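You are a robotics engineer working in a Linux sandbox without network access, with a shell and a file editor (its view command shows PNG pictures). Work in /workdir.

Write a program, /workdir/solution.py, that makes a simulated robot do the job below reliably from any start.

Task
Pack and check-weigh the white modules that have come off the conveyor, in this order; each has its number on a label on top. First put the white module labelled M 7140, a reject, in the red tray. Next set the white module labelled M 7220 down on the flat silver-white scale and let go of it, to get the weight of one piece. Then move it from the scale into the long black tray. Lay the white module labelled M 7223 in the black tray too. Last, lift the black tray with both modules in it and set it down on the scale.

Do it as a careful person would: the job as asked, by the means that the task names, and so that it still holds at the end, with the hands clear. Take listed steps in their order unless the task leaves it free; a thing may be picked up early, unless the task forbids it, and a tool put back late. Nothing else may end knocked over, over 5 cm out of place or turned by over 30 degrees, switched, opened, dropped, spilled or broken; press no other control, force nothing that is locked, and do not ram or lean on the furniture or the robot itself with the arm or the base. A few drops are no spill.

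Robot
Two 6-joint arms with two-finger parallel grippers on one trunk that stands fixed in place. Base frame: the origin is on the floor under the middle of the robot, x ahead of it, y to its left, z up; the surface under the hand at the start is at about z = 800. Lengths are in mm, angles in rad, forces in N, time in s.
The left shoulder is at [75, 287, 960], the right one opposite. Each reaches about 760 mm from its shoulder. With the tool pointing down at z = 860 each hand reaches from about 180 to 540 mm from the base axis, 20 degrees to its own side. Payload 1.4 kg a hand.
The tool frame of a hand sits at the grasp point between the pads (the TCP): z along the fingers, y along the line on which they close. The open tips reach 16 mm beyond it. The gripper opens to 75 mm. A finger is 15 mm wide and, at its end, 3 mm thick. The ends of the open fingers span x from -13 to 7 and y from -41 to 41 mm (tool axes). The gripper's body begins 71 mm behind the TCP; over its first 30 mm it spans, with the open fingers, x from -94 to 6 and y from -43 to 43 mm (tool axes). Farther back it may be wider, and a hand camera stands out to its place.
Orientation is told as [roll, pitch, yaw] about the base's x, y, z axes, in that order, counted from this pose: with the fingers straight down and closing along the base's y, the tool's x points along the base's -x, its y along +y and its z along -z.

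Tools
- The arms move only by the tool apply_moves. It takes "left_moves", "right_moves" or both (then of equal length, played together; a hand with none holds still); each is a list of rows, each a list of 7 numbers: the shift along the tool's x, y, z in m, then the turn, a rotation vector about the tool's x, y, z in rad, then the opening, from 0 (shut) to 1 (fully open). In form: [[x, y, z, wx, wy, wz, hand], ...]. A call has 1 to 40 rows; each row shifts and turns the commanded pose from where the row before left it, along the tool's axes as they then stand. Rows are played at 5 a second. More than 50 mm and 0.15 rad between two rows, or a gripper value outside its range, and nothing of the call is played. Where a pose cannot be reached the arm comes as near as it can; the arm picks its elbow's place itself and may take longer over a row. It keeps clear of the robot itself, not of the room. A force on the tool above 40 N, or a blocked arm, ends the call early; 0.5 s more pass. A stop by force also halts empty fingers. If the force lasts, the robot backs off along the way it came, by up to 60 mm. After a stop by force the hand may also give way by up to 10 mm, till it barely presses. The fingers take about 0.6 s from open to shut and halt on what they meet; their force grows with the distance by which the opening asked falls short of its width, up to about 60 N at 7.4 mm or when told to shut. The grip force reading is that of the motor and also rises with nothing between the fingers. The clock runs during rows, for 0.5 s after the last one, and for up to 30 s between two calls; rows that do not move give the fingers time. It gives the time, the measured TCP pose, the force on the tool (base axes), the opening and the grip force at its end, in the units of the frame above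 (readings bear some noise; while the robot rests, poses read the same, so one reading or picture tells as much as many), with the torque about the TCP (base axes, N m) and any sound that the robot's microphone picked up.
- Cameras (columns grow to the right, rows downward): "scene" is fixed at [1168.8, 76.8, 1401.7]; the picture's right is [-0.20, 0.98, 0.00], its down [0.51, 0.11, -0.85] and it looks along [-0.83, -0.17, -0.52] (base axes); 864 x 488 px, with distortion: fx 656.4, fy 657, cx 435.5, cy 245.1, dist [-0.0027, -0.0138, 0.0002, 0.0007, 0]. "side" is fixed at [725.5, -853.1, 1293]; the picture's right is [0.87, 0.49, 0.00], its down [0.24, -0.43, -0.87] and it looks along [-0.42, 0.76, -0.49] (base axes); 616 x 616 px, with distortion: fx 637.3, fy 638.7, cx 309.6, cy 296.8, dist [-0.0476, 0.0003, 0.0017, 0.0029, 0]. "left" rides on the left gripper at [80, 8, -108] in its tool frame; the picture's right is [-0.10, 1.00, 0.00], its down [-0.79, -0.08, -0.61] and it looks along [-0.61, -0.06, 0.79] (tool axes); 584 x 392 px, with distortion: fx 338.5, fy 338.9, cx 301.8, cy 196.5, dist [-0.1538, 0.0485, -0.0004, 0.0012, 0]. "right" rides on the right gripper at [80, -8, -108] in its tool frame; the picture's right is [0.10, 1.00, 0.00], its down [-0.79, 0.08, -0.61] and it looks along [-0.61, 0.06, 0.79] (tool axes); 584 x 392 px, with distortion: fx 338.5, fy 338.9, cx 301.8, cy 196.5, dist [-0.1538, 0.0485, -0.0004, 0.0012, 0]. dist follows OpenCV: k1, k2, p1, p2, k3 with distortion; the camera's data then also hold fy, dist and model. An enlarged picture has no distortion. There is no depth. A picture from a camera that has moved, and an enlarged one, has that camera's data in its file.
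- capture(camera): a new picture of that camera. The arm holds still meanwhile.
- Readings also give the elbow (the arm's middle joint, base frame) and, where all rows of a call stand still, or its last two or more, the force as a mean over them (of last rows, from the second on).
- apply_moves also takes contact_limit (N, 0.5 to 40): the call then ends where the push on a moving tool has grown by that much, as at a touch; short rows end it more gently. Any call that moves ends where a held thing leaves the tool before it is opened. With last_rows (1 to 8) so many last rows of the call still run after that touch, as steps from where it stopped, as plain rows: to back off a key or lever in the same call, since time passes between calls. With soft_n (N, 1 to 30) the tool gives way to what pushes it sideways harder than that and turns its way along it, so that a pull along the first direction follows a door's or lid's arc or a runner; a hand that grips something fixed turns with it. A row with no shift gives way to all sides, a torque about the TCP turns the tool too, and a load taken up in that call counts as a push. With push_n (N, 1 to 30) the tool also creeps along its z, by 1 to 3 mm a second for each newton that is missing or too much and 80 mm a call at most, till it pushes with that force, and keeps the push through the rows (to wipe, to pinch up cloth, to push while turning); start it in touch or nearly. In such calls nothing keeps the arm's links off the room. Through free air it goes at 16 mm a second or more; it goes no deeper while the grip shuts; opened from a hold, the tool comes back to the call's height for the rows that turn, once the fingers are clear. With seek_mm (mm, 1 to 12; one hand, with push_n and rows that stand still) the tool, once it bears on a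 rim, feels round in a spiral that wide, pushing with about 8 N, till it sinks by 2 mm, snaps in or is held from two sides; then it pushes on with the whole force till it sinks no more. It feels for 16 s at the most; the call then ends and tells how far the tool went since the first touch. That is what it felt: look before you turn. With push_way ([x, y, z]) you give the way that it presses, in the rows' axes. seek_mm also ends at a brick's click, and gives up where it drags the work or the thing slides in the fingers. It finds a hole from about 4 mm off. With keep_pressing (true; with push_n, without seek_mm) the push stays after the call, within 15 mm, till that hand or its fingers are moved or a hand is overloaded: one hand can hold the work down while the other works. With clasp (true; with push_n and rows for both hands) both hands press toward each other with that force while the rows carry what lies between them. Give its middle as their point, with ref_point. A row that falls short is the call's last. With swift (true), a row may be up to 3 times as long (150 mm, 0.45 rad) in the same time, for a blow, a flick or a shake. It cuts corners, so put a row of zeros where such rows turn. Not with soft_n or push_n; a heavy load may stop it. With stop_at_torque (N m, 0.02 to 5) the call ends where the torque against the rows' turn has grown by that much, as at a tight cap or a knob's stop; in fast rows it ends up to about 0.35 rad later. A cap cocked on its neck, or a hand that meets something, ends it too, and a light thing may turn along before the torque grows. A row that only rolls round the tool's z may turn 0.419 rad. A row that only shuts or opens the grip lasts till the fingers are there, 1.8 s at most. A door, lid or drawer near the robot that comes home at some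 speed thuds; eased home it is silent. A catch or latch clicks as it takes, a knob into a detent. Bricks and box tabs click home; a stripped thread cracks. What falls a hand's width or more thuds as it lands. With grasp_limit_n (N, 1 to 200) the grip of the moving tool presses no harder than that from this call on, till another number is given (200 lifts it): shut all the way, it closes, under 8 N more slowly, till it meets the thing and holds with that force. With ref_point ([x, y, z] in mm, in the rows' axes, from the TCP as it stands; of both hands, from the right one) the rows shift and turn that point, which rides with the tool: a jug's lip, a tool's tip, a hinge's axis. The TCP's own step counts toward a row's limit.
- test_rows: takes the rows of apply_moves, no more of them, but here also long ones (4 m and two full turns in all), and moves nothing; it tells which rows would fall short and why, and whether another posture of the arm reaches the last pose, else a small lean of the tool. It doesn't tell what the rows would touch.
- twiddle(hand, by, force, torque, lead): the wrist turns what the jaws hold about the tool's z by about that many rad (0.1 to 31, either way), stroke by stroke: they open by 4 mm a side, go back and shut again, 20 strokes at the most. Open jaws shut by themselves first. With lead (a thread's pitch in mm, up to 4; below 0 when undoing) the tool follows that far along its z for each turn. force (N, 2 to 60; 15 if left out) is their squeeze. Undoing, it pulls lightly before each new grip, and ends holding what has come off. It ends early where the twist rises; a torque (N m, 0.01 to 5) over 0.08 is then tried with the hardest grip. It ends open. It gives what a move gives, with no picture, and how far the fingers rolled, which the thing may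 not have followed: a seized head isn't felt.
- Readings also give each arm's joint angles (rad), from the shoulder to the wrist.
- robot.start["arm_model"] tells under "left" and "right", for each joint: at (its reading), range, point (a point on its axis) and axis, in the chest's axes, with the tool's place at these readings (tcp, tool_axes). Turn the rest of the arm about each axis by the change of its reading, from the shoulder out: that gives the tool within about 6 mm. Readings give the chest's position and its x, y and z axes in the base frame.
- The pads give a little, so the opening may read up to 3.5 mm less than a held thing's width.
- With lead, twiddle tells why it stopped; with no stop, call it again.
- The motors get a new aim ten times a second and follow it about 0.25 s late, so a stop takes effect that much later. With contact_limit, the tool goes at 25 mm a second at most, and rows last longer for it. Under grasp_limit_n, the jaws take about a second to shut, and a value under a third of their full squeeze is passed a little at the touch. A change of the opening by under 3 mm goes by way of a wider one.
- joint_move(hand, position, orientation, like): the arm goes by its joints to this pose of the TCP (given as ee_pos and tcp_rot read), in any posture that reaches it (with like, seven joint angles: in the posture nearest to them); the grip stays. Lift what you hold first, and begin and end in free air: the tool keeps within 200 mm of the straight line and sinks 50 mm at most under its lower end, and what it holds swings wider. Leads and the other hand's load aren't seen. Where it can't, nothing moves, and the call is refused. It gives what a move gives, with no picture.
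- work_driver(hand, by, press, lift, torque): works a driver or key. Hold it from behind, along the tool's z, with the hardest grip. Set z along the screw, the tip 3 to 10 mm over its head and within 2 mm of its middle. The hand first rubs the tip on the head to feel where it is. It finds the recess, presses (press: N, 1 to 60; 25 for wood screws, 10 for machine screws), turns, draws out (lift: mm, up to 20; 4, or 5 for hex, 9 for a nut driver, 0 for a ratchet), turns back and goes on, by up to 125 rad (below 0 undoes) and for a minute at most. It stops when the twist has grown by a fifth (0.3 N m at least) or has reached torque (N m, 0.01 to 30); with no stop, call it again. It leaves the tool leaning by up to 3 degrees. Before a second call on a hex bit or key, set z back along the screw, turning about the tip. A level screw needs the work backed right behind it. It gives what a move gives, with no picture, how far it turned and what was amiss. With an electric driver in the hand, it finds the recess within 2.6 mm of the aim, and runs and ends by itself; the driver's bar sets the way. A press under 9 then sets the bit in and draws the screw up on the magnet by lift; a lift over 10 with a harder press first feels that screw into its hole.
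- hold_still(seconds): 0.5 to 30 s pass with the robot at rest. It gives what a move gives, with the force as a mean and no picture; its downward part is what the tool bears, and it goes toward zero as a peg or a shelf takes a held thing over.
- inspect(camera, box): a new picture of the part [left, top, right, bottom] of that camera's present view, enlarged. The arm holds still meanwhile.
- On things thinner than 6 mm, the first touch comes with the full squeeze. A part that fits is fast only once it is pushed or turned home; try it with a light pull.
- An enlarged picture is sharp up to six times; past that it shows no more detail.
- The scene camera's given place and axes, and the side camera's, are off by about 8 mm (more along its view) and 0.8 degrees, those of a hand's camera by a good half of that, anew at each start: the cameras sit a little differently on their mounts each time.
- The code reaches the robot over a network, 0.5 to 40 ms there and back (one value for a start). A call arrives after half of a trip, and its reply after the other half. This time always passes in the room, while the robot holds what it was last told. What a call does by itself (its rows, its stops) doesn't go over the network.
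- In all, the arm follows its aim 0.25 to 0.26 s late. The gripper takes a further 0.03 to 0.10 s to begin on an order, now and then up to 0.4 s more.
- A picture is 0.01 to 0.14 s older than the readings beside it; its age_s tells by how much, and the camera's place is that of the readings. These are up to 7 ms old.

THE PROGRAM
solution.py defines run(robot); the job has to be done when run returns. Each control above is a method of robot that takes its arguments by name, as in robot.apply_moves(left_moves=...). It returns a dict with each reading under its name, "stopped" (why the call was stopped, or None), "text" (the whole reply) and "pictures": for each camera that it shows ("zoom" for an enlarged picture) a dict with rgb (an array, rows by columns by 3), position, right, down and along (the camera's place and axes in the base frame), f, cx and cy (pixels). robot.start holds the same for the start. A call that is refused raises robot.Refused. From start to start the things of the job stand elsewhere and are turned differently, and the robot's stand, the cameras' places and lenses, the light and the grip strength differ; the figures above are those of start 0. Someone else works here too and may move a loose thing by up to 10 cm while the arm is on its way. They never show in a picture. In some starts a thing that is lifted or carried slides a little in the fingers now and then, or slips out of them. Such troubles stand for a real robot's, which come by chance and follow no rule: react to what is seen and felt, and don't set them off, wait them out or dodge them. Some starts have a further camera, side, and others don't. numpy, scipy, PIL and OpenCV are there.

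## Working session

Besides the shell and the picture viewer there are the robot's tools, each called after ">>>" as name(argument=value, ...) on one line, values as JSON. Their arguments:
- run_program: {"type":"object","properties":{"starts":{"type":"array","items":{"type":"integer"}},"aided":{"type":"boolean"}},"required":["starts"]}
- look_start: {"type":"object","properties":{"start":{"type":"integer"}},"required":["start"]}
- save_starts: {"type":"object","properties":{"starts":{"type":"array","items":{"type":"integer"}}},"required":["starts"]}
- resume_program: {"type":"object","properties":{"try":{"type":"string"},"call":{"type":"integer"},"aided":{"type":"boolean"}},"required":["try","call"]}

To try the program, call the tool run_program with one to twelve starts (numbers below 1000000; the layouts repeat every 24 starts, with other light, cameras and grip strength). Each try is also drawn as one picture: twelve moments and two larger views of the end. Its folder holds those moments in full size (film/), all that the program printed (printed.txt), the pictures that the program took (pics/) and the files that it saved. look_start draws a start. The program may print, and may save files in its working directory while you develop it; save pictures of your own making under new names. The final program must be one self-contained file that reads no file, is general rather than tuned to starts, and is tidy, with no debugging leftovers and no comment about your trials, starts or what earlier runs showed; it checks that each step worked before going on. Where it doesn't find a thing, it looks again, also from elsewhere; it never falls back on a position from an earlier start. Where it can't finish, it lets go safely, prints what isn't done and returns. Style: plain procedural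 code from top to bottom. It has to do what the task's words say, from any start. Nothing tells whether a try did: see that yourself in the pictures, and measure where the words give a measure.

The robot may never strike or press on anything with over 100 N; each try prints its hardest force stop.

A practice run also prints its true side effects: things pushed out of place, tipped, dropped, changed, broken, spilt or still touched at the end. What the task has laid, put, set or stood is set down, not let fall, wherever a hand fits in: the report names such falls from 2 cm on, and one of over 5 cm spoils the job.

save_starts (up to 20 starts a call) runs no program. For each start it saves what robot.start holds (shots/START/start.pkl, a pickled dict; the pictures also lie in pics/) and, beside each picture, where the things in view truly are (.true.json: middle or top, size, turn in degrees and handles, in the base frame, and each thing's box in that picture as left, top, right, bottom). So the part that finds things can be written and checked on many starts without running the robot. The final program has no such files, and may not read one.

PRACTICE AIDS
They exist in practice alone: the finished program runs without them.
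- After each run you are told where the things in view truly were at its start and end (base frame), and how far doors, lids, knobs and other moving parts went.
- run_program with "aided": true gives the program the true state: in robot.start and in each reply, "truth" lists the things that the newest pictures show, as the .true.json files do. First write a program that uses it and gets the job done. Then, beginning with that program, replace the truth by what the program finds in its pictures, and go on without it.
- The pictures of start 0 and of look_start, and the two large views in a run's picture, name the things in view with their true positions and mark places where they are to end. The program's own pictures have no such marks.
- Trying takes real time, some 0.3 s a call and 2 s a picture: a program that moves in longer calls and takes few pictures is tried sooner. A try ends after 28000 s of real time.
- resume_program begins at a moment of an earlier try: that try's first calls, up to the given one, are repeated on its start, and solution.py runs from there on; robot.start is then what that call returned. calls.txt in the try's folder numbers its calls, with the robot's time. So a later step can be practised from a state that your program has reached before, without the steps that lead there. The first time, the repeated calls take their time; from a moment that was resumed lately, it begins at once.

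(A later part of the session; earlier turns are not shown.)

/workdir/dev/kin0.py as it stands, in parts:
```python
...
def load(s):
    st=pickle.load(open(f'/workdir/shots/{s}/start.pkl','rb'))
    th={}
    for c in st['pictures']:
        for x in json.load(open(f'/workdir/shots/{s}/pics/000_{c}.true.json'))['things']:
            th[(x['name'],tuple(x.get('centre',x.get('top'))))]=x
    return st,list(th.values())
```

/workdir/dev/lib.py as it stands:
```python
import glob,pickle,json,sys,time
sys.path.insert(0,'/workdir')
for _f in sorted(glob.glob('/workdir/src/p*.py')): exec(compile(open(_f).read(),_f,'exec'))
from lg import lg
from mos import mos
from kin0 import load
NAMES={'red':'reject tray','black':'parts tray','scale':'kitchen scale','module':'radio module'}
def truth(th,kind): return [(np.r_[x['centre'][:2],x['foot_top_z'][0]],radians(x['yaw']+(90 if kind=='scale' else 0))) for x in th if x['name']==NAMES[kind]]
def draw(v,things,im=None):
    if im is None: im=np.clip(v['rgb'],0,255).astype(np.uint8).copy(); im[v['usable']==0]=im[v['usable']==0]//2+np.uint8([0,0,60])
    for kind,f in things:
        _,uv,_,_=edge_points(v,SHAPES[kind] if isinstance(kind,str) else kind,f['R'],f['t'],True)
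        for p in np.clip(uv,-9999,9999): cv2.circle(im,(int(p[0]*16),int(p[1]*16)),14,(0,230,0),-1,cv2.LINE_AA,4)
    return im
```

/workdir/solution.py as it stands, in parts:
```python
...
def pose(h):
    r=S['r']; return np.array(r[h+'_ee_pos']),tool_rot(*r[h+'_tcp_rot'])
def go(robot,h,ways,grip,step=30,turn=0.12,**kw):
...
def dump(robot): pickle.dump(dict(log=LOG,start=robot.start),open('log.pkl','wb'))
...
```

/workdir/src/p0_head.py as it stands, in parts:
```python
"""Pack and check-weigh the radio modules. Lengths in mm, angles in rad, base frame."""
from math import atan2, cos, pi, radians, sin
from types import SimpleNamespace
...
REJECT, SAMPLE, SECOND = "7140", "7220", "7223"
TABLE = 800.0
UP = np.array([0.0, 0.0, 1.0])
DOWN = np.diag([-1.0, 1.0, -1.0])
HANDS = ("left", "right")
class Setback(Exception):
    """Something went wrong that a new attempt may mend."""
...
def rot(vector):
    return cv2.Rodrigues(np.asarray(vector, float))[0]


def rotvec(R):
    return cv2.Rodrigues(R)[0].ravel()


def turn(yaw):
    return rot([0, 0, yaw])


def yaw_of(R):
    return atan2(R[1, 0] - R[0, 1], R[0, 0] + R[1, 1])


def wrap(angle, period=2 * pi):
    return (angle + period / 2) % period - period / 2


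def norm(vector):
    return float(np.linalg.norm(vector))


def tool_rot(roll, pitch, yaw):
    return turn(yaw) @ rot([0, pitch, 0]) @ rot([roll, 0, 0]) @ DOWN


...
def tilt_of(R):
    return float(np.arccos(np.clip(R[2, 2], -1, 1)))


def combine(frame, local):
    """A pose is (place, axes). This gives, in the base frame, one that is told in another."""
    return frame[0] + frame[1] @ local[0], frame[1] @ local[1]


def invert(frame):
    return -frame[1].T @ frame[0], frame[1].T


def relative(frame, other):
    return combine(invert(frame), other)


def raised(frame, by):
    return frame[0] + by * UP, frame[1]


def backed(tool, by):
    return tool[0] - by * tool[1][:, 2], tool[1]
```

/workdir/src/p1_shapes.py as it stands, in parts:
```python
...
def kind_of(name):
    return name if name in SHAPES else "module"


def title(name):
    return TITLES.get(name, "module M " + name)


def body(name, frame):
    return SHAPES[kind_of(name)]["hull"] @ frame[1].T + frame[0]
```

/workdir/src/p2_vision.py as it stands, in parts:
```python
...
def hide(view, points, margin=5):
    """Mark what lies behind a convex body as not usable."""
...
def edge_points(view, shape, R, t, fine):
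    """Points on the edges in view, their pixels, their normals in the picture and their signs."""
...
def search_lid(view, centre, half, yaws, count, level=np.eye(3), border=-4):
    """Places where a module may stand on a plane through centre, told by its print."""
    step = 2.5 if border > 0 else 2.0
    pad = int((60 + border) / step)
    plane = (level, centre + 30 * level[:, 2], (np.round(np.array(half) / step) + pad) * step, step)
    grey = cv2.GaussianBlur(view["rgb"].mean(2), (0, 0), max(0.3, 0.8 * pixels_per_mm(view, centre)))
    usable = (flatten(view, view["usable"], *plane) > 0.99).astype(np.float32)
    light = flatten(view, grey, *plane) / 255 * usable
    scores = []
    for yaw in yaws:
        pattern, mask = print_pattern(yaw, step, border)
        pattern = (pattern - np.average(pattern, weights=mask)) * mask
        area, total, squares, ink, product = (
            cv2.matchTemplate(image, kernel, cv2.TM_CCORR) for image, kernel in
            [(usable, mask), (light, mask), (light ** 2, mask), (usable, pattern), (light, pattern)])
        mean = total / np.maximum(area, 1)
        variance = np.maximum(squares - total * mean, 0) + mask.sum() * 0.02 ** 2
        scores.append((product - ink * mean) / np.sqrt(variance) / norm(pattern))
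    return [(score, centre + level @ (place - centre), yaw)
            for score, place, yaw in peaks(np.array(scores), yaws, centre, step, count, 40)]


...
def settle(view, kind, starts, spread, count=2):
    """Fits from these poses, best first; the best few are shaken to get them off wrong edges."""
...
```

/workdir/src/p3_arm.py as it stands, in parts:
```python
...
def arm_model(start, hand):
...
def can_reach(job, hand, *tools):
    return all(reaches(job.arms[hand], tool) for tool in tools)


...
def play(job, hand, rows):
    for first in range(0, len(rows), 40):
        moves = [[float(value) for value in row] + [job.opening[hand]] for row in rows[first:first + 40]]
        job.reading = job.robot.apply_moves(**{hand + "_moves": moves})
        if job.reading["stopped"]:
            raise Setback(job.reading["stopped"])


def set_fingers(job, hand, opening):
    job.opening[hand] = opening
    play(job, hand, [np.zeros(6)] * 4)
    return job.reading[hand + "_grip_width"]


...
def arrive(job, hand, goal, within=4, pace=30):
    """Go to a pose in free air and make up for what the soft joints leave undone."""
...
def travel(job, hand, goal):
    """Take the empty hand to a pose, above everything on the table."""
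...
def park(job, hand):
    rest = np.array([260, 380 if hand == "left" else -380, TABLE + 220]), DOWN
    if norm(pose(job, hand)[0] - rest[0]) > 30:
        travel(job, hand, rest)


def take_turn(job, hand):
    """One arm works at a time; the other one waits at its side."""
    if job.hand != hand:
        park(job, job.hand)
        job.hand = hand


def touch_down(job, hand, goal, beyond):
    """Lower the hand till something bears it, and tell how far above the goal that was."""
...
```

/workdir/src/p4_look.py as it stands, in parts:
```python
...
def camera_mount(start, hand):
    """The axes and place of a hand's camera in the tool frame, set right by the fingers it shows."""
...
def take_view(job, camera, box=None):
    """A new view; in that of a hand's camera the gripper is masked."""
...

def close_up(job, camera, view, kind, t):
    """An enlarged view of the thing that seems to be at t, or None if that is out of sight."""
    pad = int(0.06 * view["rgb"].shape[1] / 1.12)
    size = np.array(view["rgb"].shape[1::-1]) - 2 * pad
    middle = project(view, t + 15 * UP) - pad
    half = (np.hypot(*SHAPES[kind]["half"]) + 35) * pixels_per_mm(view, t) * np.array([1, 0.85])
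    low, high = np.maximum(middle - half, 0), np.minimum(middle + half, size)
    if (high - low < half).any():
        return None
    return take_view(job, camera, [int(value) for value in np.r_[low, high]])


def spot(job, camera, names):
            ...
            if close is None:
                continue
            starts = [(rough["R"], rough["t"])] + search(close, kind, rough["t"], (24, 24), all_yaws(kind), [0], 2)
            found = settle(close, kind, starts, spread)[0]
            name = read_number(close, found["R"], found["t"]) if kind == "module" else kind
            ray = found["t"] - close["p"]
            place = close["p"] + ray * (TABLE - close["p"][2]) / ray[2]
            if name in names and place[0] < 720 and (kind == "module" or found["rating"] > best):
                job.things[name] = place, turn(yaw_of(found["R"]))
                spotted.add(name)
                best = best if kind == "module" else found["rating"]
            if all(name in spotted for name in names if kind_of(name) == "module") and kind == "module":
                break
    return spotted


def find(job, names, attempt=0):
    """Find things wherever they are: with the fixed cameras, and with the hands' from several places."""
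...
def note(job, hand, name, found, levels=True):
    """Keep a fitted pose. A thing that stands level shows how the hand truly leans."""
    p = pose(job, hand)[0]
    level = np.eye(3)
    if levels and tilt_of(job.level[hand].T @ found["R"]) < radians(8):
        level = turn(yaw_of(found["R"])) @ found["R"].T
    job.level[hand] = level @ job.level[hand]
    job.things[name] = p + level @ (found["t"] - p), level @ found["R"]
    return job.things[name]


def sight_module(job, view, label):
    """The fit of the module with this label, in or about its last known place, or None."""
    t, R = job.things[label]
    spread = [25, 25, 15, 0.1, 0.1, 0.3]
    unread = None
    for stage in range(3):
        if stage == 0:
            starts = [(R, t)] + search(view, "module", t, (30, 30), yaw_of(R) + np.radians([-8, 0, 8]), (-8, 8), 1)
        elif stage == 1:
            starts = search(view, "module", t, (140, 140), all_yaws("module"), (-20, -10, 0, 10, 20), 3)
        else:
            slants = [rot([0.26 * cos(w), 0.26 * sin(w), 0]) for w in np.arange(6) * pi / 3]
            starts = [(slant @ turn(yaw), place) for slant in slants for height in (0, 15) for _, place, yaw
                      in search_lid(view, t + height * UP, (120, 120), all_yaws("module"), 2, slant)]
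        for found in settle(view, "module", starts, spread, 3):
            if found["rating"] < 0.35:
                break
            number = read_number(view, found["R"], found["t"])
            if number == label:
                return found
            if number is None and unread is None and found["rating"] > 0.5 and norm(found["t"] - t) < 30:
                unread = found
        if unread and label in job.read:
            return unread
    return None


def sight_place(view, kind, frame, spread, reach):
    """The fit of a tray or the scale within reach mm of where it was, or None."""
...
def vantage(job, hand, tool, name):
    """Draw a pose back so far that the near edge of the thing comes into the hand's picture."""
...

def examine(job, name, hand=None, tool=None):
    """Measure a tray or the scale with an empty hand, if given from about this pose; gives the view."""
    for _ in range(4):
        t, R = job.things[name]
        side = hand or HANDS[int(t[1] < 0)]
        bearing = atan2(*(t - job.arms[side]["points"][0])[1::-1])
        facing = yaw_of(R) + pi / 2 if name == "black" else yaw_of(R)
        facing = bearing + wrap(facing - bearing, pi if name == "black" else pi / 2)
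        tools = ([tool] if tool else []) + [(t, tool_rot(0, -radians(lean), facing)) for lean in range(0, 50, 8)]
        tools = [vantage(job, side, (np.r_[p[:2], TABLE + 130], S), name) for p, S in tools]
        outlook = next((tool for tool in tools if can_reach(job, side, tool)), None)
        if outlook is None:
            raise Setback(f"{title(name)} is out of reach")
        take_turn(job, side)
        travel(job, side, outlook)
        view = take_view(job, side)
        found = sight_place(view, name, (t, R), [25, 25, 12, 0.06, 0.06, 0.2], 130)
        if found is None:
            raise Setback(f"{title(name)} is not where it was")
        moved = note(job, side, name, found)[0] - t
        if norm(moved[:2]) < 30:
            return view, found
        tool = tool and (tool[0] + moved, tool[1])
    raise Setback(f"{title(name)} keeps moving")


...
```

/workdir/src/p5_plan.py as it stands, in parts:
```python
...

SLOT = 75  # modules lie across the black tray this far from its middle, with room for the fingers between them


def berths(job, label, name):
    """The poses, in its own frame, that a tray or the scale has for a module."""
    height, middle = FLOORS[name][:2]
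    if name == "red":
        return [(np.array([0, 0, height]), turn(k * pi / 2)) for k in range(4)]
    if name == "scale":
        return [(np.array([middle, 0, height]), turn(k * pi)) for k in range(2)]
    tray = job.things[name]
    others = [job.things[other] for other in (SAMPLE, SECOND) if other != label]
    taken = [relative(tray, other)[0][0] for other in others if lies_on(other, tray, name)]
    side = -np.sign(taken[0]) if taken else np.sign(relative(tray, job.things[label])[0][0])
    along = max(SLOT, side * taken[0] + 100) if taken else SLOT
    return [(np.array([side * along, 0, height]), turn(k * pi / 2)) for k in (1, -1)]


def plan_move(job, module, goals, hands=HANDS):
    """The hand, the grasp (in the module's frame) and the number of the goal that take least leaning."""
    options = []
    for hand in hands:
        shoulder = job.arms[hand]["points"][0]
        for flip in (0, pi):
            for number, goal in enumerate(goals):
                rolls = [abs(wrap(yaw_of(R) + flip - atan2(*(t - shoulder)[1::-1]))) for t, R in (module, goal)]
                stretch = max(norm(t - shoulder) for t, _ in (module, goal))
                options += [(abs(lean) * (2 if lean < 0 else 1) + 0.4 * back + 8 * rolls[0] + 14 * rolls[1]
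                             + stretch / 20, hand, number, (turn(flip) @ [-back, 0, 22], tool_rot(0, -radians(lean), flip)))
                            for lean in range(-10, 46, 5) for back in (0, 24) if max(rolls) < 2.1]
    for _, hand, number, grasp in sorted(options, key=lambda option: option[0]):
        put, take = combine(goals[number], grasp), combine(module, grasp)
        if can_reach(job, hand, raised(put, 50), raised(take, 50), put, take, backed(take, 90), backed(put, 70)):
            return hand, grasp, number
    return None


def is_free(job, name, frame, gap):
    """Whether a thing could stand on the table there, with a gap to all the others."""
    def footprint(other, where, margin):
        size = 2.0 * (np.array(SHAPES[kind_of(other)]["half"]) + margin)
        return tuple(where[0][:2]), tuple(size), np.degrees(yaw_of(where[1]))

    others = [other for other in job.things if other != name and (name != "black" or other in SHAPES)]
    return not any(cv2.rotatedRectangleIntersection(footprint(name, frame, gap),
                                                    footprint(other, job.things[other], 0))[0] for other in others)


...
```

```bash
cd /workdir; python3 - <<'E'
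s=open('src/p4_look.py').read()
a=s.index('def examine(');
s=s[:a]+'''def lose(job, name):
    """Look for a thing that is not where it was, each time from elsewhere, and begin anew."""
    job.searches[name] = job.searches.get(name, -1) + 1
    find(job, [name], job.searches[name])
    raise Setback(f"{title(name)} was not where it had been")


def outlook(job, name, hands, tool):
    """A hand and a pose from which it sees a tray or the scale, turned like tool if that can be."""
    t, R = job.things[name]
    for hand in hands:
        bearing = atan2(*(t - job.arms[hand]["points"][0])[1::-1])
        facing = bearing + wrap(yaw_of(R) + pi / 2 - bearing, pi if name == "black" else pi / 2)
        tools = [tool] if tool else []
        for p, S in tools + [(t, tool_rot(0, -radians(lean), facing)) for lean in range(0, 50, 8)]:
            place = vantage(job, hand, (np.r_[p[:2], TABLE + 130], S), name)
            if can_reach(job, hand, place):
                return hand, place
    raise Setback(f"{title(name)} is out of reach")


def examine(job, name, first=None, tool=None):
    """Measure a tray or the scale with an empty hand."""
    for _ in range(4):
        before = job.things[name]
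        hands = sorted(HANDS, key=lambda hand: (hand != first, norm(before[0] - job.arms[hand]["points"][0])))
        hand, place = outlook(job, name, hands, tool)
        take_turn(job, hand)
        travel(job, hand, place)
        found = sight_place(take_view(job, hand), name, before, [25, 25, 12, 0.06, 0.06, 0.2], 130)
        if found is None:
            lose(job, name)
        moved = note(job, hand, name, found)[0] - before[0]
        if norm(moved[:2]) < 30:
            return
        tool = tool and (tool[0] + moved, tool[1])
    raise Setback(f"{title(name)} keeps moving")


def lies_on(module, place, name):
    """Whether a module lies flat within the floor of a tray or the pan of the scale."""
    _, middle, a, b = FLOORS[name]
    (x, y, _), R = relative(place, module)
    return abs(x - middle) < a - 22 and abs(y) < b - 22 and tilt_of(R) < radians(7)


'''
s=s.replace('''    job.things[name] = p + level @ (found["t"] - p), level @ found["R"]
    return job.things[name]
''','''    return remember(job, name, (p + level @ (found["t"] - p), level @ found["R"]))
''').replace('''                job.things[name] = place, turn(yaw_of(found["R"]))
''','''                remember(job, name, (place, turn(yaw_of(found["R"]))))
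''').replace('''def close_up(''','''def remember(job, name, frame):
    """Keep the pose of a thing; what is packed in the black tray goes along with it."""
    if name == "black" and name in job.things:
        if abs(yaw_of(job.things[name][1].T @ frame[1])) > pi / 2:
            frame = frame[0], frame[1] @ turn(pi)
        for label, local in job.packed.items():
            job.things[label] = combine(frame, local)
    job.things[name] = frame
    return frame


def close_up(''').replace("if unread and label in job.read:","if unread and known:").replace('''def sight_module(job, view, label):
    """The fit of the module with this label, in or about its last known place, or None."""''','''def sight_module(job, view, label, known):
    """The fit of a module in or about its last place, or None. Unless it is known, its label must read right."""''')
open('src/p4_look.py','w').write(s)

s=open('src/p5_plan.py').read()
a=s.index('SLOT = 75'); b=s.index('def is_free')
s=s[:a]+'''def berths(job, label, name):
    """The poses, in its own frame, that a tray or the scale has for a module, each with a cost."""
    height, middle = FLOORS[name][:2]
    if name == "red":
        return [((np.array([0, 0, height]), turn(k * pi / 2)), 0) for k in range(4)]
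    if name == "scale":
        return [((np.array([middle, 0, height]), turn(k * pi)), 0) for k in range(2)]
    # The modules lie across the black tray, near its ends, with room for a finger between them.
    taken = [local[0][0] for other, local in job.packed.items() if other != label]
    if taken:
        slots = [(np.clip(taken[0] - np.copysign(150, taken[0]), -95, 95), 0)]
    else:
        side = np.copysign(1, relative(job.things[name], job.things[label])[0][0])
        slots = [(75 * side, 0), (55 * side, 15), (-75 * side, 60)]
    return [((np.array([x, 0, height]), turn(k * pi / 2)), cost) for x, cost in slots for k in (1, -1)]


def plan_move(job, module, place, goals):
    """The hand, the grasp (in the module's frame) and the goal (in place) that strain least, or None."""
    options = []
    for hand, flip, (berth, cost) in product(HANDS, (0, pi), goals):
        shoulder, ends = job.arms[hand]["points"][0], (module, combine(place, berth))
        rolls = [abs(wrap(yaw_of(R) + flip - atan2(*(t - shoulder)[1::-1]))) for t, R in ends]
        cost += 8 * rolls[0] + 14 * rolls[1] + max(norm(t - shoulder) for t, _ in ends) / 20
        for lean, back in product(range(-10, 46, 5), (0, 16, 30)):
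            strain = max(lean, -2 * lean) + 0.1 * max(0, lean - 25) ** 2 + 0.02 * back ** 2
            grasp = turn(flip) @ [-back, 0, 22], tool_rot(0, -radians(lean), flip)
            if max(rolls) < 2.1:
                options.append((cost + strain, hand, grasp, berth))
    for _, hand, grasp, berth in sorted(options, key=lambda option: option[0]):
        put, take = combine(combine(place, berth), grasp), combine(module, grasp)
        if can_reach(job, hand, put, take, raised(put, 50), raised(take, 50), backed(take, 90), backed(put, 90)):
            return hand, grasp, berth
    return None


def is_free(job, name, frame, gap):
    """Whether a thing could stand there on the table, clear of its edge and of the other things."""
    def footprint(other, where, margin):
        size = 2.0 * (np.array(SHAPES[kind_of(other)]["half"]) + margin)
        return tuple(where[0][:2]), tuple(size), np.degrees(yaw_of(where[1]))

    others = [other for other in job.things if other != name and not (name == "black" and other in job.packed)]
    return body(name, frame)[:, 0].min() > job.front and not any(cv2.rotatedRectangleIntersection(
        footprint(name, frame, gap), footprint(other, job.things[other], 0))[0] for other in others)


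def plan_halfway(job, label, name):
    """A move to a free place in the row of modules from where the module can go on to its goal, or None."""
    place = job.things[name]
    stops = [(np.array([job.front + x, y, TABLE]), turn(atan2(place[0][1] - y, 300)))
             for x in (70, 110) for y in np.arange(*job.row, 30)]
    for stop in sorted(stops, key=lambda stop: norm(stop[0] - (place[0] + job.things[label][0]) / 2)):
        if is_free(job, label, stop, 20) and plan_move(job, stop, place, berths(job, label, name)):
            plan = plan_move(job, job.things[label], stop, [((np.zeros(3), turn(k * pi)), 0) for k in (0, 1)])
            if plan:
                return plan, stop
    raise Setback(f"no hand can take {title(label)} to {title(name)}")


def gap_in_tray(job):
    """The place along the black tray that is between the modules and near the middle of the load."""
    return float(np.clip(0.8 * np.mean([local[0][0] for local in job.packed.values()]), -40, 40))


def plan_carry(job, tray, most):
    """The hand, the pinch on the near rim (in the tray's frame) and the tray's goal (in the scale's), or None."""
    side = np.copysign(1, invert(tray)[0][1])
    berth = np.array([FLOORS["scale"][1], 0, FLOORS["scale"][0]]), turn(side * pi / 2)
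    for lean, hand, flip in product([10, 0] + list(range(15, most + 1, 5)), HANDS, (0, pi)):
        # The fingers point a little into the tray, which makes up for its sag.
        pinch = (np.array([gap_in_tray(job), side * 64.5, 22]),
                 rot([-side * radians(7), 0, 0]) @ tool_rot(0, -radians(lean), flip))
        take, put = combine(tray, pinch), combine(combine(job.things["scale"], berth), pinch)
        if can_reach(job, hand, take, put, raised(take, 55), raised(put, 35), backed(take, 90), backed(put, 70)):
            return hand, pinch, berth
    return None


'''
open('src/p5_plan.py','w').write(s)
s=open('src/p0_head.py').read()
s=s.replace("from math import","from itertools import product\nfrom math import")
open('src/p0_head.py','w').write(s)
s=open('src/p2_vision.py').read()
s=s.replace("ink, product = (","ink, overlap = (").replace("(product - ink","(overlap - ink")
open('src/p2_vision.py','w').write(s)
E
cat > src/p6_job.py <<'E'
# ---------------------------------------------------------------- holding and letting go

def holds(job):
    return job.load is not None and job.reading[job.hand + "_grip_width"] > 1.5


def take_hold(job, name, least, most):
    """Shut the fingers on a thing of this width, and keep where it was taken and how it sits in them."""
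    width = set_fingers(job, job.hand, 0)
    if not least < width < most:
        raise Setback(f"the fingers did not shut on {title(name)}")
    tool = pose(job, job.hand)
    job.load = SimpleNamespace(name=name, origin=tool, seat=relative(tool, job.things[name]))


def let_go(job):
    """Open the hand and draw it back along its fingers."""
    hand, opening = job.hand, 1.0
    if job.load:
        p, R = combine(pose(job, hand), job.load.seat)
        p[2] = min(p[2], TABLE + 18)
        remember(job, job.load.name, (p, turn(yaw_of(R))))
        opening = 0.4 if job.load.name == "black" else 1.0
    job.load = None
    set_fingers(job, hand, opening)
    start = pose(job, hand)
    go(job, hand, backed(start, 40), backed(start, 90), pace=14)


def recover(job):
    """After a setback: set down what is still held where it came from, and clear the hand."""
    try:
        play(job, job.hand, [np.zeros(6)] * 3)
        if holds(job):
            origin = job.load.origin
            if norm(pose(job, job.hand)[0] - origin[0]) > 15:
                p, R = pose(job, job.hand)
                height = max(p[2], origin[0][2] + 48)
                go(job, job.hand, (np.r_[p[:2], height], R), (np.r_[origin[0][:2], height], origin[1]), pace=15)
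                arrive(job, job.hand, raised(origin, 30), pace=15)
            touch_down(job, job.hand, origin, 25)
    except Setback as setback:
        print("while setting down:", setback)
    for _ in range(2):
        try:
            if job.load is None and job.opening[job.hand] > 0 and pose(job, job.hand)[0][2] < TABLE + 70:
                go(job, job.hand, backed(pose(job, job.hand), 80), pace=14)
            elif job.load or job.opening[job.hand] == 0:
                let_go(job)
            return
        except Setback as setback:
            print("while clearing the hand:", setback)


# ---------------------------------------------------------------- moving a module

def pick_module(job, hand, label, grasp):
    """Line the open hand up over the module, following it till it lies still, and take it."""
    take_turn(job, hand)
    job.opening[hand] = 1.0
    travel(job, hand, backed(combine(job.things[label], grasp), 90))
    for look in range(12):
        before = job.things[label]
        found = sight_module(job, take_view(job, hand), label, look > 0 or label in job.handled)
        if found is None:
            lose(job, label)
        take = combine(note(job, hand, label, found), grasp)
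        if not can_reach(job, hand, take, backed(take, 40)):
            raise Setback(f"{title(label)} needs another grasp")
        off, askew = relative(take, pose(job, hand))
        askew, slack = norm(rotvec(askew)), 1 + look / 8
        still = look > 0 and norm(job.things[label][0] - before[0]) < 5 * slack
        if still and off[2] > -55 and abs(off[0]) < 4 * slack and abs(off[1]) < 1.8 * slack and askew < 0.03 * slack:
            break
        go(job, hand, backed(take, 40 if norm(off[:2]) < 20 and askew < 0.2 else 90), pace=20)
    else:
        raise Setback(f"could not line up with {title(label)}")
    go(job, hand, take, pace=12)
    if relative(take, pose(job, hand))[0][2] < -4:
        go(job, hand, take, pace=12)
    if relative(take, pose(job, hand))[0][2] < -8:
        raise Setback(f"the fingers did not get round {title(label)}")
    take_hold(job, label, 56, 66)
    job.handled.add(label)


def view_with_load(job):
    """A view from the hand that carries. It shows how a module sits in the fingers; the load is masked."""
    if not holds(job):
        raise Setback(f"{title(job.load.name)} slipped out of the fingers")
    tool, view = pose(job, job.hand), take_view(job, job.hand)
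    t, R = combine(tool, job.load.seat)
    if job.load.name != "black":
        swings = [rot(angle * tool[1][:, 1]) for angle in (0, -0.15, 0.15, -0.35, 0.35)]
        starts = [(S @ R, tool[0] + S @ (t - tool[0]) - sunk * UP) for S in swings for sunk in (0, 8)]
        found = settle(view, "module", starts, [10, 4, 10, 0.04, 0.2, 0.04])[0]
        if found["rating"] > 0.3:
            t, R = found["t"], found["R"]
            job.load.seat = relative(tool, (t, R))
    hide(view, body(job.load.name, (t, R)), 8)
    return view


def tool_for(job, goal, planned):
    """The pose of the hand that puts its module at goal, as level as the arm can hold it there."""
    seat = job.load.seat
    level = goal[1] @ seat[1].T
    for share in (1, 0.5, 0):
        R = planned @ rot(share * rotvec(planned.T @ level))
        tool = goal[0] - R @ seat[0], R
        tool = raised(tool, goal[0][2] + 1 - body(job.load.name, combine(tool, seat))[:, 2].min())
        if R[2, 2] < -0.66 and can_reach(job, job.hand, tool, raised(tool, 40)):
            break
    return tool


def lay_module(job, name, berth, grasp, level):
    """Carry the held module low over the table to a tray or the scale and set it down there."""
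    hand = job.hand
    over = 48 - FLOORS[name][0]
    near = False
    for _ in range(8):
        goal = combine(job.things[name], berth)
        put = tool_for(job, goal, goal[1] @ grasp[1])
        job.level[hand] = level
        hover = raised(put, over)
        if not near:
            back = vantage(job, hand, hover, name)[0] - hover[0]
            hover = hover[0] + back * min(1, 60 / max(norm(back), 1)), hover[1]
        arrive(job, hand, hover, within=4 if near else 7, pace=22)
        before = job.things[name]
        view = view_with_load(job)
        found = sight_place(view, name, before, [3, 3, 2, 0.006, 0.006, 0.03] if near
                            else [25, 25, 3, 0.008, 0.008, 0.2], 0 if near else 120)
        if found is None and not near:
            raise Setback(f"{title(name)} is not in sight")
        moved = 99 if found is None else norm(note(job, hand, name, found, False)[0] - before[0])
        if near and moved < 8:
            goal = combine(job.things[name], berth)
            put = tool_for(job, goal, goal[1] @ grasp[1])
            arrive(job, hand, raised(put, over - 10), within=4, pace=12)
            if touch_down(job, hand, put, 14) < 10:
                return let_go(job)
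            go(job, hand, raised(pose(job, hand), 35), pace=12)
        near = not near and moved < 25
    raise Setback(f"could not set the module down in {title(name)}")


def confirm_module(job, label, name):
    """See that the module just let go lies flat where it should."""
    hand = job.hand
    view = take_view(job, hand)
    found = sight_module(job, view, label, True)
    if found is None:
        lose(job, label)
    module = note(job, hand, label, found, False)
    t, R = job.things[name]
    found = sight_place(view, name, (np.r_[t[:2], module[0][2] - FLOORS[name][0]], R), [8, 8, 2, 0.01, 0.01, 0.1], 0)
    if found is None:
        examine(job, name, hand)
    else:
        note(job, hand, name, found, False)
    if not lies_on(module, job.things[name], name):
        raise Setback(f"{title(label)} does not lie flat in its place")
    if name == "black":
        job.packed[label] = relative(job.things[name], module)


def lift_module(job, label):
    on_scale = lies_on(job.things[label], job.things["scale"], "scale")
    arrive(job, job.hand, raised(pose(job, job.hand), 32 if on_scale else 48), within=8, pace=12)
    view_with_load(job)


def move_module(job, label, name):
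    job.packed.pop(label, None)
    plan, measured_by = None, None
    for _ in range(3):
        plan = plan_move(job, job.things[label], job.things[name], berths(job, label, name))
        if measured_by is not None and (plan is None or plan[0] == measured_by):
            break
        hand, grasp, berth = plan or (None, None, None)
        examine(job, name, hand, plan and combine(combine(job.things[name], berth), grasp))
        measured_by, level = job.hand, job.level[job.hand]
    if plan is None:
        (hand, grasp, berth), stop = plan_halfway(job, label, name)
        pick_module(job, hand, label, grasp)
        lift_module(job, label)
        put = combine(combine(stop, berth), grasp)
        arrive(job, hand, raised(put, 55), pace=22)
        touch_down(job, hand, raised(put, 10), 30)
        let_go(job)
        raise Setback(f"{title(label)} has to change hands")
    hand, grasp, berth = plan
    pick_module(job, hand, label, grasp)
    lift_module(job, label)
    lay_module(job, name, berth, grasp, level)
    confirm_module(job, label, name)


# ---------------------------------------------------------------- moving the black tray

def pull_tray(job):
    """Hook the shut fingers behind the near wall of the tray and draw it nearer, as far as there is room."""
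    tray, way = job.things["black"], np.array([-1.0, 0, 0])
    distance = 0
    while distance < 150 and is_free(job, "black", (tray[0] + (distance + 15) * way, tray[1]), 6):
        distance += 15
        if plan_carry(job, (tray[0] + (distance - 20) * way, tray[1]), 20):
            break
    spot_in_tray = combine(tray, (np.array([gap_in_tray(job), np.copysign(25, invert(tray)[0][1]), 26]), DOWN))[0]
    for lean, hand in product(range(10, 41, 5), HANDS):
        hook = spot_in_tray, tool_rot(0, -radians(lean), wrap(yaw_of(tray[1]) + pi / 2, pi))
        end = hook[0] + (distance + 25) * way, hook[1]
        if distance and can_reach(job, hand, hook, end, raised(hook, 45)):
            examine(job, "black", hand, hook)
            if job.hand != hand or norm(job.things["black"][0] - tray[0]) > 40:
                raise Setback("the black tray has moved")
            hook, end = (combine(job.things["black"], relative(tray, tool)) for tool in (hook, end))
            job.opening[hand] = 0
            arrive(job, hand, raised(hook, 45))
            if touch_down(job, hand, hook, 20) > 12:
                raise Setback("the fingers did not get into the black tray")
            height = pose(job, hand)[0][2] + 4
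            go(job, hand, (np.r_[end[0][:2], height], end[1]), pace=10)
            go(job, hand, (pose(job, hand)[0] - 8 * way, end[1]), raised(end, 70), pace=14)
            remember(job, "black", (job.things["black"][0] + distance * way, tray[1]))
            job.opening[hand] = 1.0
            return


def pinch_tray(job, hand, pinch):
    """Take the tray by its near rim, one finger inside and one outside."""
    take_turn(job, hand)
    job.opening[hand] = 0.55
    travel(job, hand, backed(combine(job.things["black"], pinch), 90))
    for look in range(6):
        before = job.things["black"]
        spread = [3, 12, 8, 0.04, 0.04, 0.07] if look == 0 else [2, 6, 4, 0.015, 0.015, 0.03]
        found = sight_place(take_view(job, hand), "black", before, spread, 0 if look else 30)
        if found is None or norm(found["t"] - before[0]) > 45:
            raise Setback("the black tray has moved")
        take = combine(note(job, hand, "black", found), pinch)
        off = relative(take, pose(job, hand))[0]
        if look > 0 and norm(job.things["black"][0] - before[0]) < 8 and norm(off[:2]) < 7:
            break
        arrive(job, hand, backed(take, 45), pace=20)
    else:
        raise Setback("could not line up with the black tray")
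    go(job, hand, raised(take, 14), pace=12)
    if touch_down(job, hand, take, 20) > 12:
        raise Setback("the fingers did not get over the rim of the black tray")
    take_hold(job, "black", 1.5, 10)


def carry_tray(job, berth, pinch):
    """Lift the tray, bring it in toward the robot, then over the scale, and set it down on the pan."""
    hand, start = job.hand, pose(job, job.hand)
    lift = max(25, TABLE + 75 - start[0][2]) if lies_on(job.things["black"], job.things["scale"], "scale") else 52
    arrive(job, hand, raised(start, lift), within=8, pace=8)
    view_with_load(job)
    put = combine(combine(job.things["scale"], berth), pinch)
    shift = put[0] - start[0]
    bend = start[0] + [min(shift[0], 0.3 * shift[0]), 0.3 * shift[1], lift]
    go(job, hand, (bend, start[1] @ rot(0.6 * rotvec(start[1].T @ put[1]))), pace=14)
    for _ in range(4):
        arrive(job, hand, raised(put, 36), within=6, pace=14)
        before = job.things["scale"]
        found = sight_place(view_with_load(job), "scale", before, [15, 15, 8, 0.04, 0.04, 0.1], 120)
        moved = 0 if found is None else norm((found["t"] - before[0])[:2])
        if found is not None:
            note(job, hand, "scale", found, False)
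        goal = combine(job.things["scale"], berth)
        put = combine((goal[0], turn(yaw_of(goal[1]))), pinch)
        if moved < 25:
            break
    arrive(job, hand, raised(put, 30), within=6, pace=10)
    touch_down(job, hand, put, 30)
    let_go(job)


def check_load(job):
    """See what is in the black tray, and put back a module that is not."""
    find(job, ["black"])
    find(job, [SAMPLE, SECOND])
    job.packed = {label: relative(job.things["black"], job.things[label]) for label in (SAMPLE, SECOND)
                  if lies_on(job.things[label], job.things["black"], "black")}
    for label in (SAMPLE, SECOND):
        if label not in job.packed:
            move_module(job, label, "black")


def weigh_tray(job):
    if job.disturbed:
        check_load(job)
    examine(job, "scale")
    carrier = job.hand
    examine(job, "black", carrier)
    if plan_carry(job, job.things["black"], 25) is None:
        pull_tray(job)
        examine(job, "black", carrier)
    plan = plan_carry(job, job.things["black"], 35)
    if plan is None:
        raise Setback("no hand reaches the rim of the black tray")
    hand, pinch, berth = plan
    pinch_tray(job, hand, pinch)
    job.disturbed = True
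    carry_tray(job, berth, pinch)
    examine(job, "black", hand)
    x, y, _ = relative(combine(job.things["scale"], berth), job.things["black"])[0]
    if abs(x) > 40 or abs(y) > 25:
        raise Setback("the black tray does not stand on the pan")
    check_load(job)


# ---------------------------------------------------------------- the job

def survey(job):
    for hand in HANDS:
        park(job, hand)
    find(job, [REJECT, SAMPLE, SECOND, "red", "black", "scale"])
    places = np.array([job.things[label][0] for label in (REJECT, SAMPLE, SECOND)])
    job.row = places[:, 1].min(), places[:, 1].max()
    job.front = min(body(name, job.things[name])[:, 0].min() for name in job.things) + 15


def weigh_module(job):
    move_module(job, SAMPLE, "scale")
    job.reading = job.robot.hold_still(seconds=2)


def attempt(job, step):
    for _ in range(7):
        try:
            step(job)
            return True
        except (Setback, job.robot.Refused) as setback:
            print("setback:", setback)
            recover(job)
    return False


def run(robot):
    start = robot.start
    job = SimpleNamespace(
        robot=robot, reading=start, hand="left", load=None, disturbed=False,
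        things={}, packed={}, handled=set(), searches={},
        arms={hand: arm_model(start, hand) for hand in HANDS},
        mounts={hand: camera_mount(start, hand) for hand in HANDS},
        level={hand: np.eye(3) for hand in HANDS}, opening={hand: 1.0 for hand in HANDS})
    steps = [("find the modules, the trays and the scale", survey),
             (f"put M {REJECT} in the red tray", lambda job: move_module(job, REJECT, "red")),
             (f"weigh M {SAMPLE}", weigh_module),
             (f"lay M {SAMPLE} in the black tray", lambda job: move_module(job, SAMPLE, "black")),
             (f"lay M {SECOND} in the black tray", lambda job: move_module(job, SECOND, "black")),
             ("set the black tray on the scale", weigh_tray)]
    while steps and attempt(job, steps[0][1]):
        print("done:", steps.pop(0)[0])
    attempt(job, lambda job: park(job, job.hand))
    for words, _ in steps:
        print("NOT done:", words)
E
cat > dev/debug.py <<'E'


# ======== practice-only tracing
import pickle as _pk, traceback as _tb, time as _tm
_D = dict(calls=[], truth={}, job=None, n=0, views=[])
_NM = {'reject tray': 'red', 'parts tray': 'black', 'kitchen scale': 'scale', 'radio module': 'module'}
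def _r(x, n=0): return np.round(np.asarray(x, float), n).tolist() if n else np.round(np.asarray(x, float)).astype(int).tolist()
def _p(*a): print(f"  [{len(_D['calls'])} t={_D['job'].reading['t'] if _D['job'] else 0:.0f}]", *a)
class _Rob:
    def __init__(s, r): s.r = r; s.start = r.start; s.Refused = r.Refused
    def __getattr__(s, n):
        def f(**k):
            r = getattr(s.r, n)(**k)
            q = {a: b for a, b in r.items() if a != 'text'}
            if q.get('pictures'): q['pictures'] = {c: dict(v, rgb=cv2.imencode('.png', v['rgb'])[1].tobytes()) for c, v in q['pictures'].items()}
            _D['calls'].append((n, k, q))
            if r.get('truth'): _D['truth'] = r['truth']
            return r
        return f
def _true(name, t):
    c = [x for x in _D['truth'] if _NM.get(x['name']) == kind_of(name)]
    if not c: return ''
    x = min(c, key=lambda x: norm(np.array(x['centre']) - t)); return f"err {_r(t - np.r_[x['centre'][:2], x['foot_top_z'][0]])}"
def _wrap(name, after=None, before=None):
    g = globals()[name]
    def f(*a, **k):
        if before: before(*a, **k)
        r = g(*a, **k)
        if after: after(r, *a, **k)
        return r
    globals()[name] = f
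def _show(view, kind, f, tag):
    im = np.clip(view['rgb'], 0, 255).astype(np.uint8); im[view['usable'] == 0] //= 2
    if f:
        for p in np.clip(edge_points(view, SHAPES[kind], f['R'], f['t'], True)[1], -9999, 9999): cv2.circle(im, (int(p[0] * 16), int(p[1] * 16)), 16, (0, 230, 0), -1, cv2.LINE_AA, 4)
    cv2.putText(im, f"{len(_D['calls'])} {tag}", (5, 22), 0, .7, (255, 255, 0), 2)
    _D['views'].append((len(_D['calls']), kind, f['rating'] if f else 0, cv2.imencode('.jpg', im[..., ::-1])[1].tobytes()))
def _q(f): return f"r{f['rating']:.2f} s{f['score']:.2f} v{f['seen']:.2f} tilt {_r(np.degrees(rotvec(f['R'] @ turn(-yaw_of(f['R']))))[:2], 1)}" if f else 'NONE'
_wrap('sight_module', lambda r, job, v, l, k: (_show(v, 'module', r, l), _p('module', l, _q(r))))
_wrap('sight_place', lambda r, v, kind, fr, *a: (_show(v, kind, r, kind), _p('place', kind, _q(r), 'shift', r and _r(r['t'] - fr[0]))))
_wrap('remember', lambda r, job, n, fr: _p('   ->', n, _r(r[0]), round(np.degrees(yaw_of(r[1]))), _true(n, r[0])))
_wrap('spot', lambda r, job, c, names: _p('spot', c, sorted(r)))
_wrap('touch_down', lambda r, job, h, g, b: _p('touch', round(r, 1), 'xy', _r((pose(job, h)[0] - g[0])[:2]), 'F', job.reading[h + '_contact_force']))
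_wrap('take_hold', lambda r, job, n, *a: _p('hold', n, job.reading[job.hand + '_grip_width'], 'tool in thing', _r(invert(job.load.seat)[0], 1)))
_wrap('view_with_load', lambda r, job: _p('seat', _r(invert(job.load.seat)[0], 1), 'lean', round(np.degrees(tilt_of(job.load.seat[1] @ DOWN)), 1), 'w', job.reading[job.hand + '_grip_width'], 'z', job.reading[job.hand + '_ee_pos'][2]))
_wrap('pick_module', before=lambda job, h, l, g: _p('PICK', l, h, 'lean', round(np.degrees(tilt_of(g[1] @ DOWN))), _r(g[0])))
_wrap('pinch_tray', before=lambda job, h, g: _p('PINCH', h, 'lean', round(np.degrees(tilt_of(g[1] @ DOWN))), _r(g[0])))
_wrap('pull_tray', before=lambda job: _p('PULL'))
_wrap('survey', before=lambda job: _D.update(job=job))
_run = run
def run(robot):
    _D.update(calls=[], views=[], job=None, truth={})
    try: _run(_Rob(robot))
    except Exception: print(_tb.format_exc())
    finally:
        _pk.dump(dict(start=dict(robot.start), calls=_D['calls'], views=_D['views']), open('log.pkl', 'wb')); print('END t', _D['job'].reading['t'], 'cpu', round(_tm.process_time()))
E
cat > mk.sh <<'E'
cd /workdir; if [ "$1" = final ]; then cat src/p*.py > solution.py; else cat src/p*.py dev/debug.py > solution.py; fi; python3 -c "import solution"
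E
sh mk.sh; cd dev; cat > t5.py <<'E'
from lib import *
for s in range(24):
    st,th=load(s)
    job=SimpleNamespace(arms={h:arm_model(st,h) for h in HANDS},things={},packed={})
    ms=sorted(truth(th,'module'),key=lambda a:a[0][1])
    for n,m in zip((REJECT,SECOND,SAMPLE),ms): job.things[n]=(m[0],turn(m[1]))
    for k in('red','black','scale'):
        t=truth(th,k); job.things[k]=(t[0][0],turn(t[0][1])) if t else (np.array([600,-250 if s==3 else -150,800.]),turn(0))
    o=f'{s:2d}'; t0=time.time()
    for lab,d in((REJECT,'red'),(SAMPLE,'scale'),(SAMPLE,'black'),(SECOND,'black')):
        p=plan_move(job,job.things[lab],job.things[d],berths(job,lab,d))
        if p:
            o+=f" | {p[0][0]} {np.degrees(tilt_of(p[1][1]@DOWN)):2.0f} {abs(p[1][0][0]):2.0f}"+(f' at {p[2][0][0]:3.0f}' if d=='black' else ''); job.things[lab]=combine(job.things[d],p[2])
            if d=='black': job.packed[lab]=p[2]
        else: o+=' | NONE'
    p=plan_carry(job,job.things['black'],35); o+=f" | {p and (p[0][0], round(np.degrees(np.arcsin(abs(p[1][1][0,2])))))}"
    print(o,f'{time.time()-t0:.1f}s')
E
python3 t5.py
```

```text
 0 | r  0  0 | l  0  0 | l 25  0 at  75 | r 20  0 at -75 | ('l', 20) 0.2s
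 1 | r 10  0 | l  5  0 | l 35  0 at  75 | r 20  0 at -75 | ('l', 35) 0.4s
 2 | r 10  0 | l  5  0 | l 30 16 at  75 | r 25 16 at -75 | ('l', 30) 0.3s
 3 | r 20  0 | l 10  0 | l 35  0 at -75 | r 35 16 at  75 | ('l', 35) 0.5s
 4 | r 25  0 | l 15  0 | l 25  0 at -75 | l 35 16 at  75 | ('l', 10) 0.3s
 5 | r 10  0 | l 10  0 | l 40 30 at -75 | r 35 30 at  75 | None 0.7s
 6 | r  5  0 | l  5  0 | l 35  0 at -75 | r 20  0 at  75 | ('l', 35) 0.3s
 7 | r 10  0 | l  0  0 | l 15  0 at  75 | r 35  0 at -75 | ('l', 10) 0.3s
 8 | r 10  0 | l  5  0 | l 35 16 at -75 | l 35 16 at  75 | None 0.5s
 9 | r 10  0 | l  5  0 | l 35  0 at -75 | r 25 16 at  75 | ('l', 35) 0.4s
10 | r  0  0 | l  0  0 | l 30  0 at -75 | l 45 16 at  75 | ('l', 25) 0.8s
11 | r  5  0 | l  0  0 | l 15  0 at -75 | r 25  0 at  75 | ('l', 10) 0.1s
12 | r 15  0 | l  5  0 | l 20  0 at -75 | r 30 16 at  75 | ('l', 10) 0.2s
13 | r  0  0 | l  5  0 | l 45 16 at  75 | r 25 16 at -75 | None 0.6s
14 | r  5  0 | l 10  0 | l 25 16 at -75 | r 40 30 at  75 | ('l', 20) 0.4s
15 | r  5  0 | l  0  0 | l 30  0 at -75 | r 10  0 at  75 | ('l', 25) 0.2s
16 | r 15  0 | l  5  0 | l 35 16 at -75 | r 20  0 at  75 | None 0.4s
17 | r  0  0 | l  0  0 | l 25  0 at  75 | r 25  0 at -75 | ('l', 10) 0.2s
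18 | r 15  0 | l  5  0 | l 20  0 at -75 | l 30  0 at  75 | ('l', 10) 0.2s
19 | r 15  0 | l 10  0 | l 40 16 at -75 | r 15  0 at  75 | ('r', 30) 0.5s
20 | r 10  0 | l  5  0 | l 30 16 at -75 | r 20  0 at  75 | ('l', 30) 0.3s
21 | r 20  0 | l 15  0 | l 30  0 at  75 | l 40 16 at -75 | None 0.4s
22 | r 10  0 | l  0  0 | l 10  0 at -75 | r 20  0 at  75 | ('l', 10) 0.2s
23 | r 10  0 | l  5  0 | l 35  0 at -75 | r 20  0 at  75 | ('l', 35) 0.4s
```

>>> run_program(starts=[0], aided=true)

```text
start 0: the program ran to its end; ended at 305 s after 203 calls; force stops 0; side effects: none; picture: runs/007_start0/film.png
truly, at the start (base frame, mm): radio module middle [376.0, -161.0, 815.0], turned 169.0 degrees; red reject tray top [434.0, -403.0, 804.0], turned -54.0 degrees; radio module middle [405.0, 103.0, 815.0], turned -121.0 degrees; kitchen scale pan top [448.0, 264.0, 818.0], turned -90.0 degrees; black parts tray top [566.0, -34.0, 804.0], turned 100.0 degrees; radio module middle [390.0, -38.0, 815.0], turned 158.0 degrees; parts tray middle [566.0, -34.0, 811.0], turned 100.0 degrees; kitchen scale tare button middle [344.0, 209.0, 819.0], slid to -0.0 (shut 0.0, open 2.0); kitchen scale middle [430.0, 264.0, 809.0], turned -90.0 degrees; reject tray middle [434.0, -403.0, 812.0], turned -54.0 degrees; firmware button middle [635.0, -345.0, 833.0], slid to -0.0 (shut 0.0, open 4.0)
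truly, at the end (base frame, mm): radio module middle [431.0, -403.0, 819.0], turned 126.0 degrees; red reject tray top [434.0, -403.0, 804.0], turned -54.0 degrees; radio module middle [451.0, 337.0, 837.0], turned 2.0 degrees; kitchen scale pan top [448.0, 264.0, 818.0], turned -90.0 degrees; black parts tray top [455.0, 263.0, 822.0], turned 92.0 degrees; radio module middle [455.0, 187.0, 837.0], turned -177.0 degrees; parts tray middle [455.0, 263.0, 829.0], turned 92.0 degrees; kitchen scale tare button middle [344.0, 209.0, 819.0], slid to -0.0 (shut 0.0, open 2.0); reject tray middle [434.0, -403.0, 812.0], turned -54.0 degrees; kitchen scale middle [430.0, 264.0, 809.0], turned -90.0 degrees; belt direction switch middle [628.0, 350.0, 886.0], turned to -25.0 degrees (shut -25.0, open 25.0); belt stop button middle [640.0, 410.0, 868.0], slid to -0.0 (shut 0.0, open 4.0); belt start button middle [640.0, 465.0, 868.0], slid to -0.0 (shut 0.0, open 4.0); firmware button middle [635.0, -345.0, 833.0], slid to -0.0 (shut 0.0, open 4.0); main switch middle [645.0, 535.0, 874.0], turned to 90.0 degrees (shut 0.0, open 90.0)
truly, parts that move: kitchen scale tare button slides from 0 (shut) to 2 (open) mm: -0 at the start, -0 to -0 on the way, -0 at the end; firmware button slides from 0 (shut) to 4 (open) mm: -0 at the start, -0 to -0 on the way, -0 at the end; belt direction switch turns from -25 (shut) to 25 (open) degrees: -25 at the start, -25 to -25 on the way, -25 at the end; belt stop button slides from 0 (shut) to 4 (open) mm: -0 at the start, -0 to -0 on the way, -0 at the end; belt start button slides from 0 (shut) to 4 (open) mm: -0 at the start, -0 to -0 on the way, -0 at the end; main switch turns from 0 (shut) to 90 (open) degrees: 90 at the start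, 90 to 90 on the way, 90 at the end; shuttle switch turns from -25 (shut) to 25 (open) degrees: -25 at the start, -25 to -25 on the way, -25 at the end; belt speed dial turns from 0 (shut) to 180 (open) degrees: 90 at the start, 90 to 90 on the way, 90 at the end
 [-0.9, 0.0, 21.8] lean 20.1 w 61.7 z 869.9
  [141 t=211] place black r0.32 s0.55 v0.36 tilt [0.1, 0.0] shift [2, 1, 2]
  [141 t=211]    -> black [571, -32, 800] 96 err [5, 2, 0]
  [143 t=213] seat [-1.0, 0.1, 21.8] lean 20.2 w 61.7 z 869.1
  [143 t=213] place black r0.47 s0.70 v0.26 tilt [0.2, 0.0] shift [2, 4, 1]
  [143 t=213]    -> black [573, -28, 801] 96 err [7, 6, 1]
  [149 t=220] touch -1.0 xy [0, 0] F [-3.5, -2.2, -0.7]
  [149 t=220]    -> 7223 [582, -105, 804] -173 err [2, 5, 0]
  [152 t=224] module 7223 r0.85 s0.85 v1.00 tilt [0.2, 0.4]
  [152 t=224]    -> 7223 [580, -107, 804] -173 err [0, 3, 0]
  [152 t=224] place black r0.48 s0.61 v0.48 tilt [0.3, -0.1] shift [-1, 0, 1]
  [152 t=224]    -> black [572, -28, 801] 97 err [6, 6, 1]
done: lay M 7223 in the black tray
  [155 t=233] place scale r0.52 s0.57 v0.76 tilt [-0.2, 1.3] shift [7, -4, -3]
  [155 t=233]    -> scale [442, 259, 798] -1 err [12, -5, -2]
  [161 t=241] place black r0.58 s0.60 v0.87 tilt [-1.1, -5.6] shift [10, -43, 26]
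  [161 t=241]    -> black [570, -68, 815] 101 err [4, -34, 15]
  [165 t=245] place black r0.58 s0.62 v0.96 tilt [-3.6, -3.5] shift [-4, 9, 0]
  [165 t=245]    -> black [558, -51, 810] 100 err [-8, -17, 10]
  [165 t=245] PINCH left lean 26 [-3, 64, 22]
  [168 t=253] place black r0.58 s0.69 v0.55 tilt [-3.3, -0.5] shift [6, 0, 9]
  [168 t=253]    -> black [564, -46, 817] 99 err [-2, -12, 17]
  [170 t=255] place black r0.55 s0.67 v0.53 tilt [-0.2, -0.2] shift [0, 0, 0]
  [170 t=255]    -> black [563, -45, 816] 99 err [-3, -11, 16]
  [179 t=264] touch -7.1 xy [2, -4] F [0.4, 0.2, 3.0]
  [180 t=266] hold black 3.3 tool in thing [-9.1, 63.1, 17.2]
  [184 t=272] seat [-9.1, 63.1, 17.2] lean 27.3 w 3.3 z 878.6
  [187 t=281] seat [-9.1, 63.1, 17.2] lean 27.3 w 3.3 z 874.0
  [187 t=281] place scale r0.46 s0.63 v0.41 tilt [0.8, -0.4] shift [-9, 4, -1]
  [187 t=281]    -> scale [433, 263, 797] 1 err [3, -1, -3]
  [193 t=288] touch 10.4 xy [4, 0] F [-1.2, -0.1, 1.2]
  [193 t=288]    -> black [454, 270, 818] 91 err [-1, 6, 2]
  [197 t=300] place black r0.63 s0.67 v0.83 tilt [0.2, -4.1] shift [7, -11, 7]
  [197 t=300]    -> black [452, 259, 821] 92 err [-3, -4, 3]
  [200 t=303]    -> black [443, 270, 800] 92 err [-12, 7, -18]
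  [200 t=303] spot scene ['black']
  [202 t=303]    -> 7223 [439, 196, 800] -177 err [-16, 9, -22]
  [203 t=303]    -> 7220 [436, 351, 800] 2 err [-15, 14, -22]
  [203 t=303] spot scene ['7220', '7223']
done: set the black tray on the scale
END t 303.0 cpu 28
```

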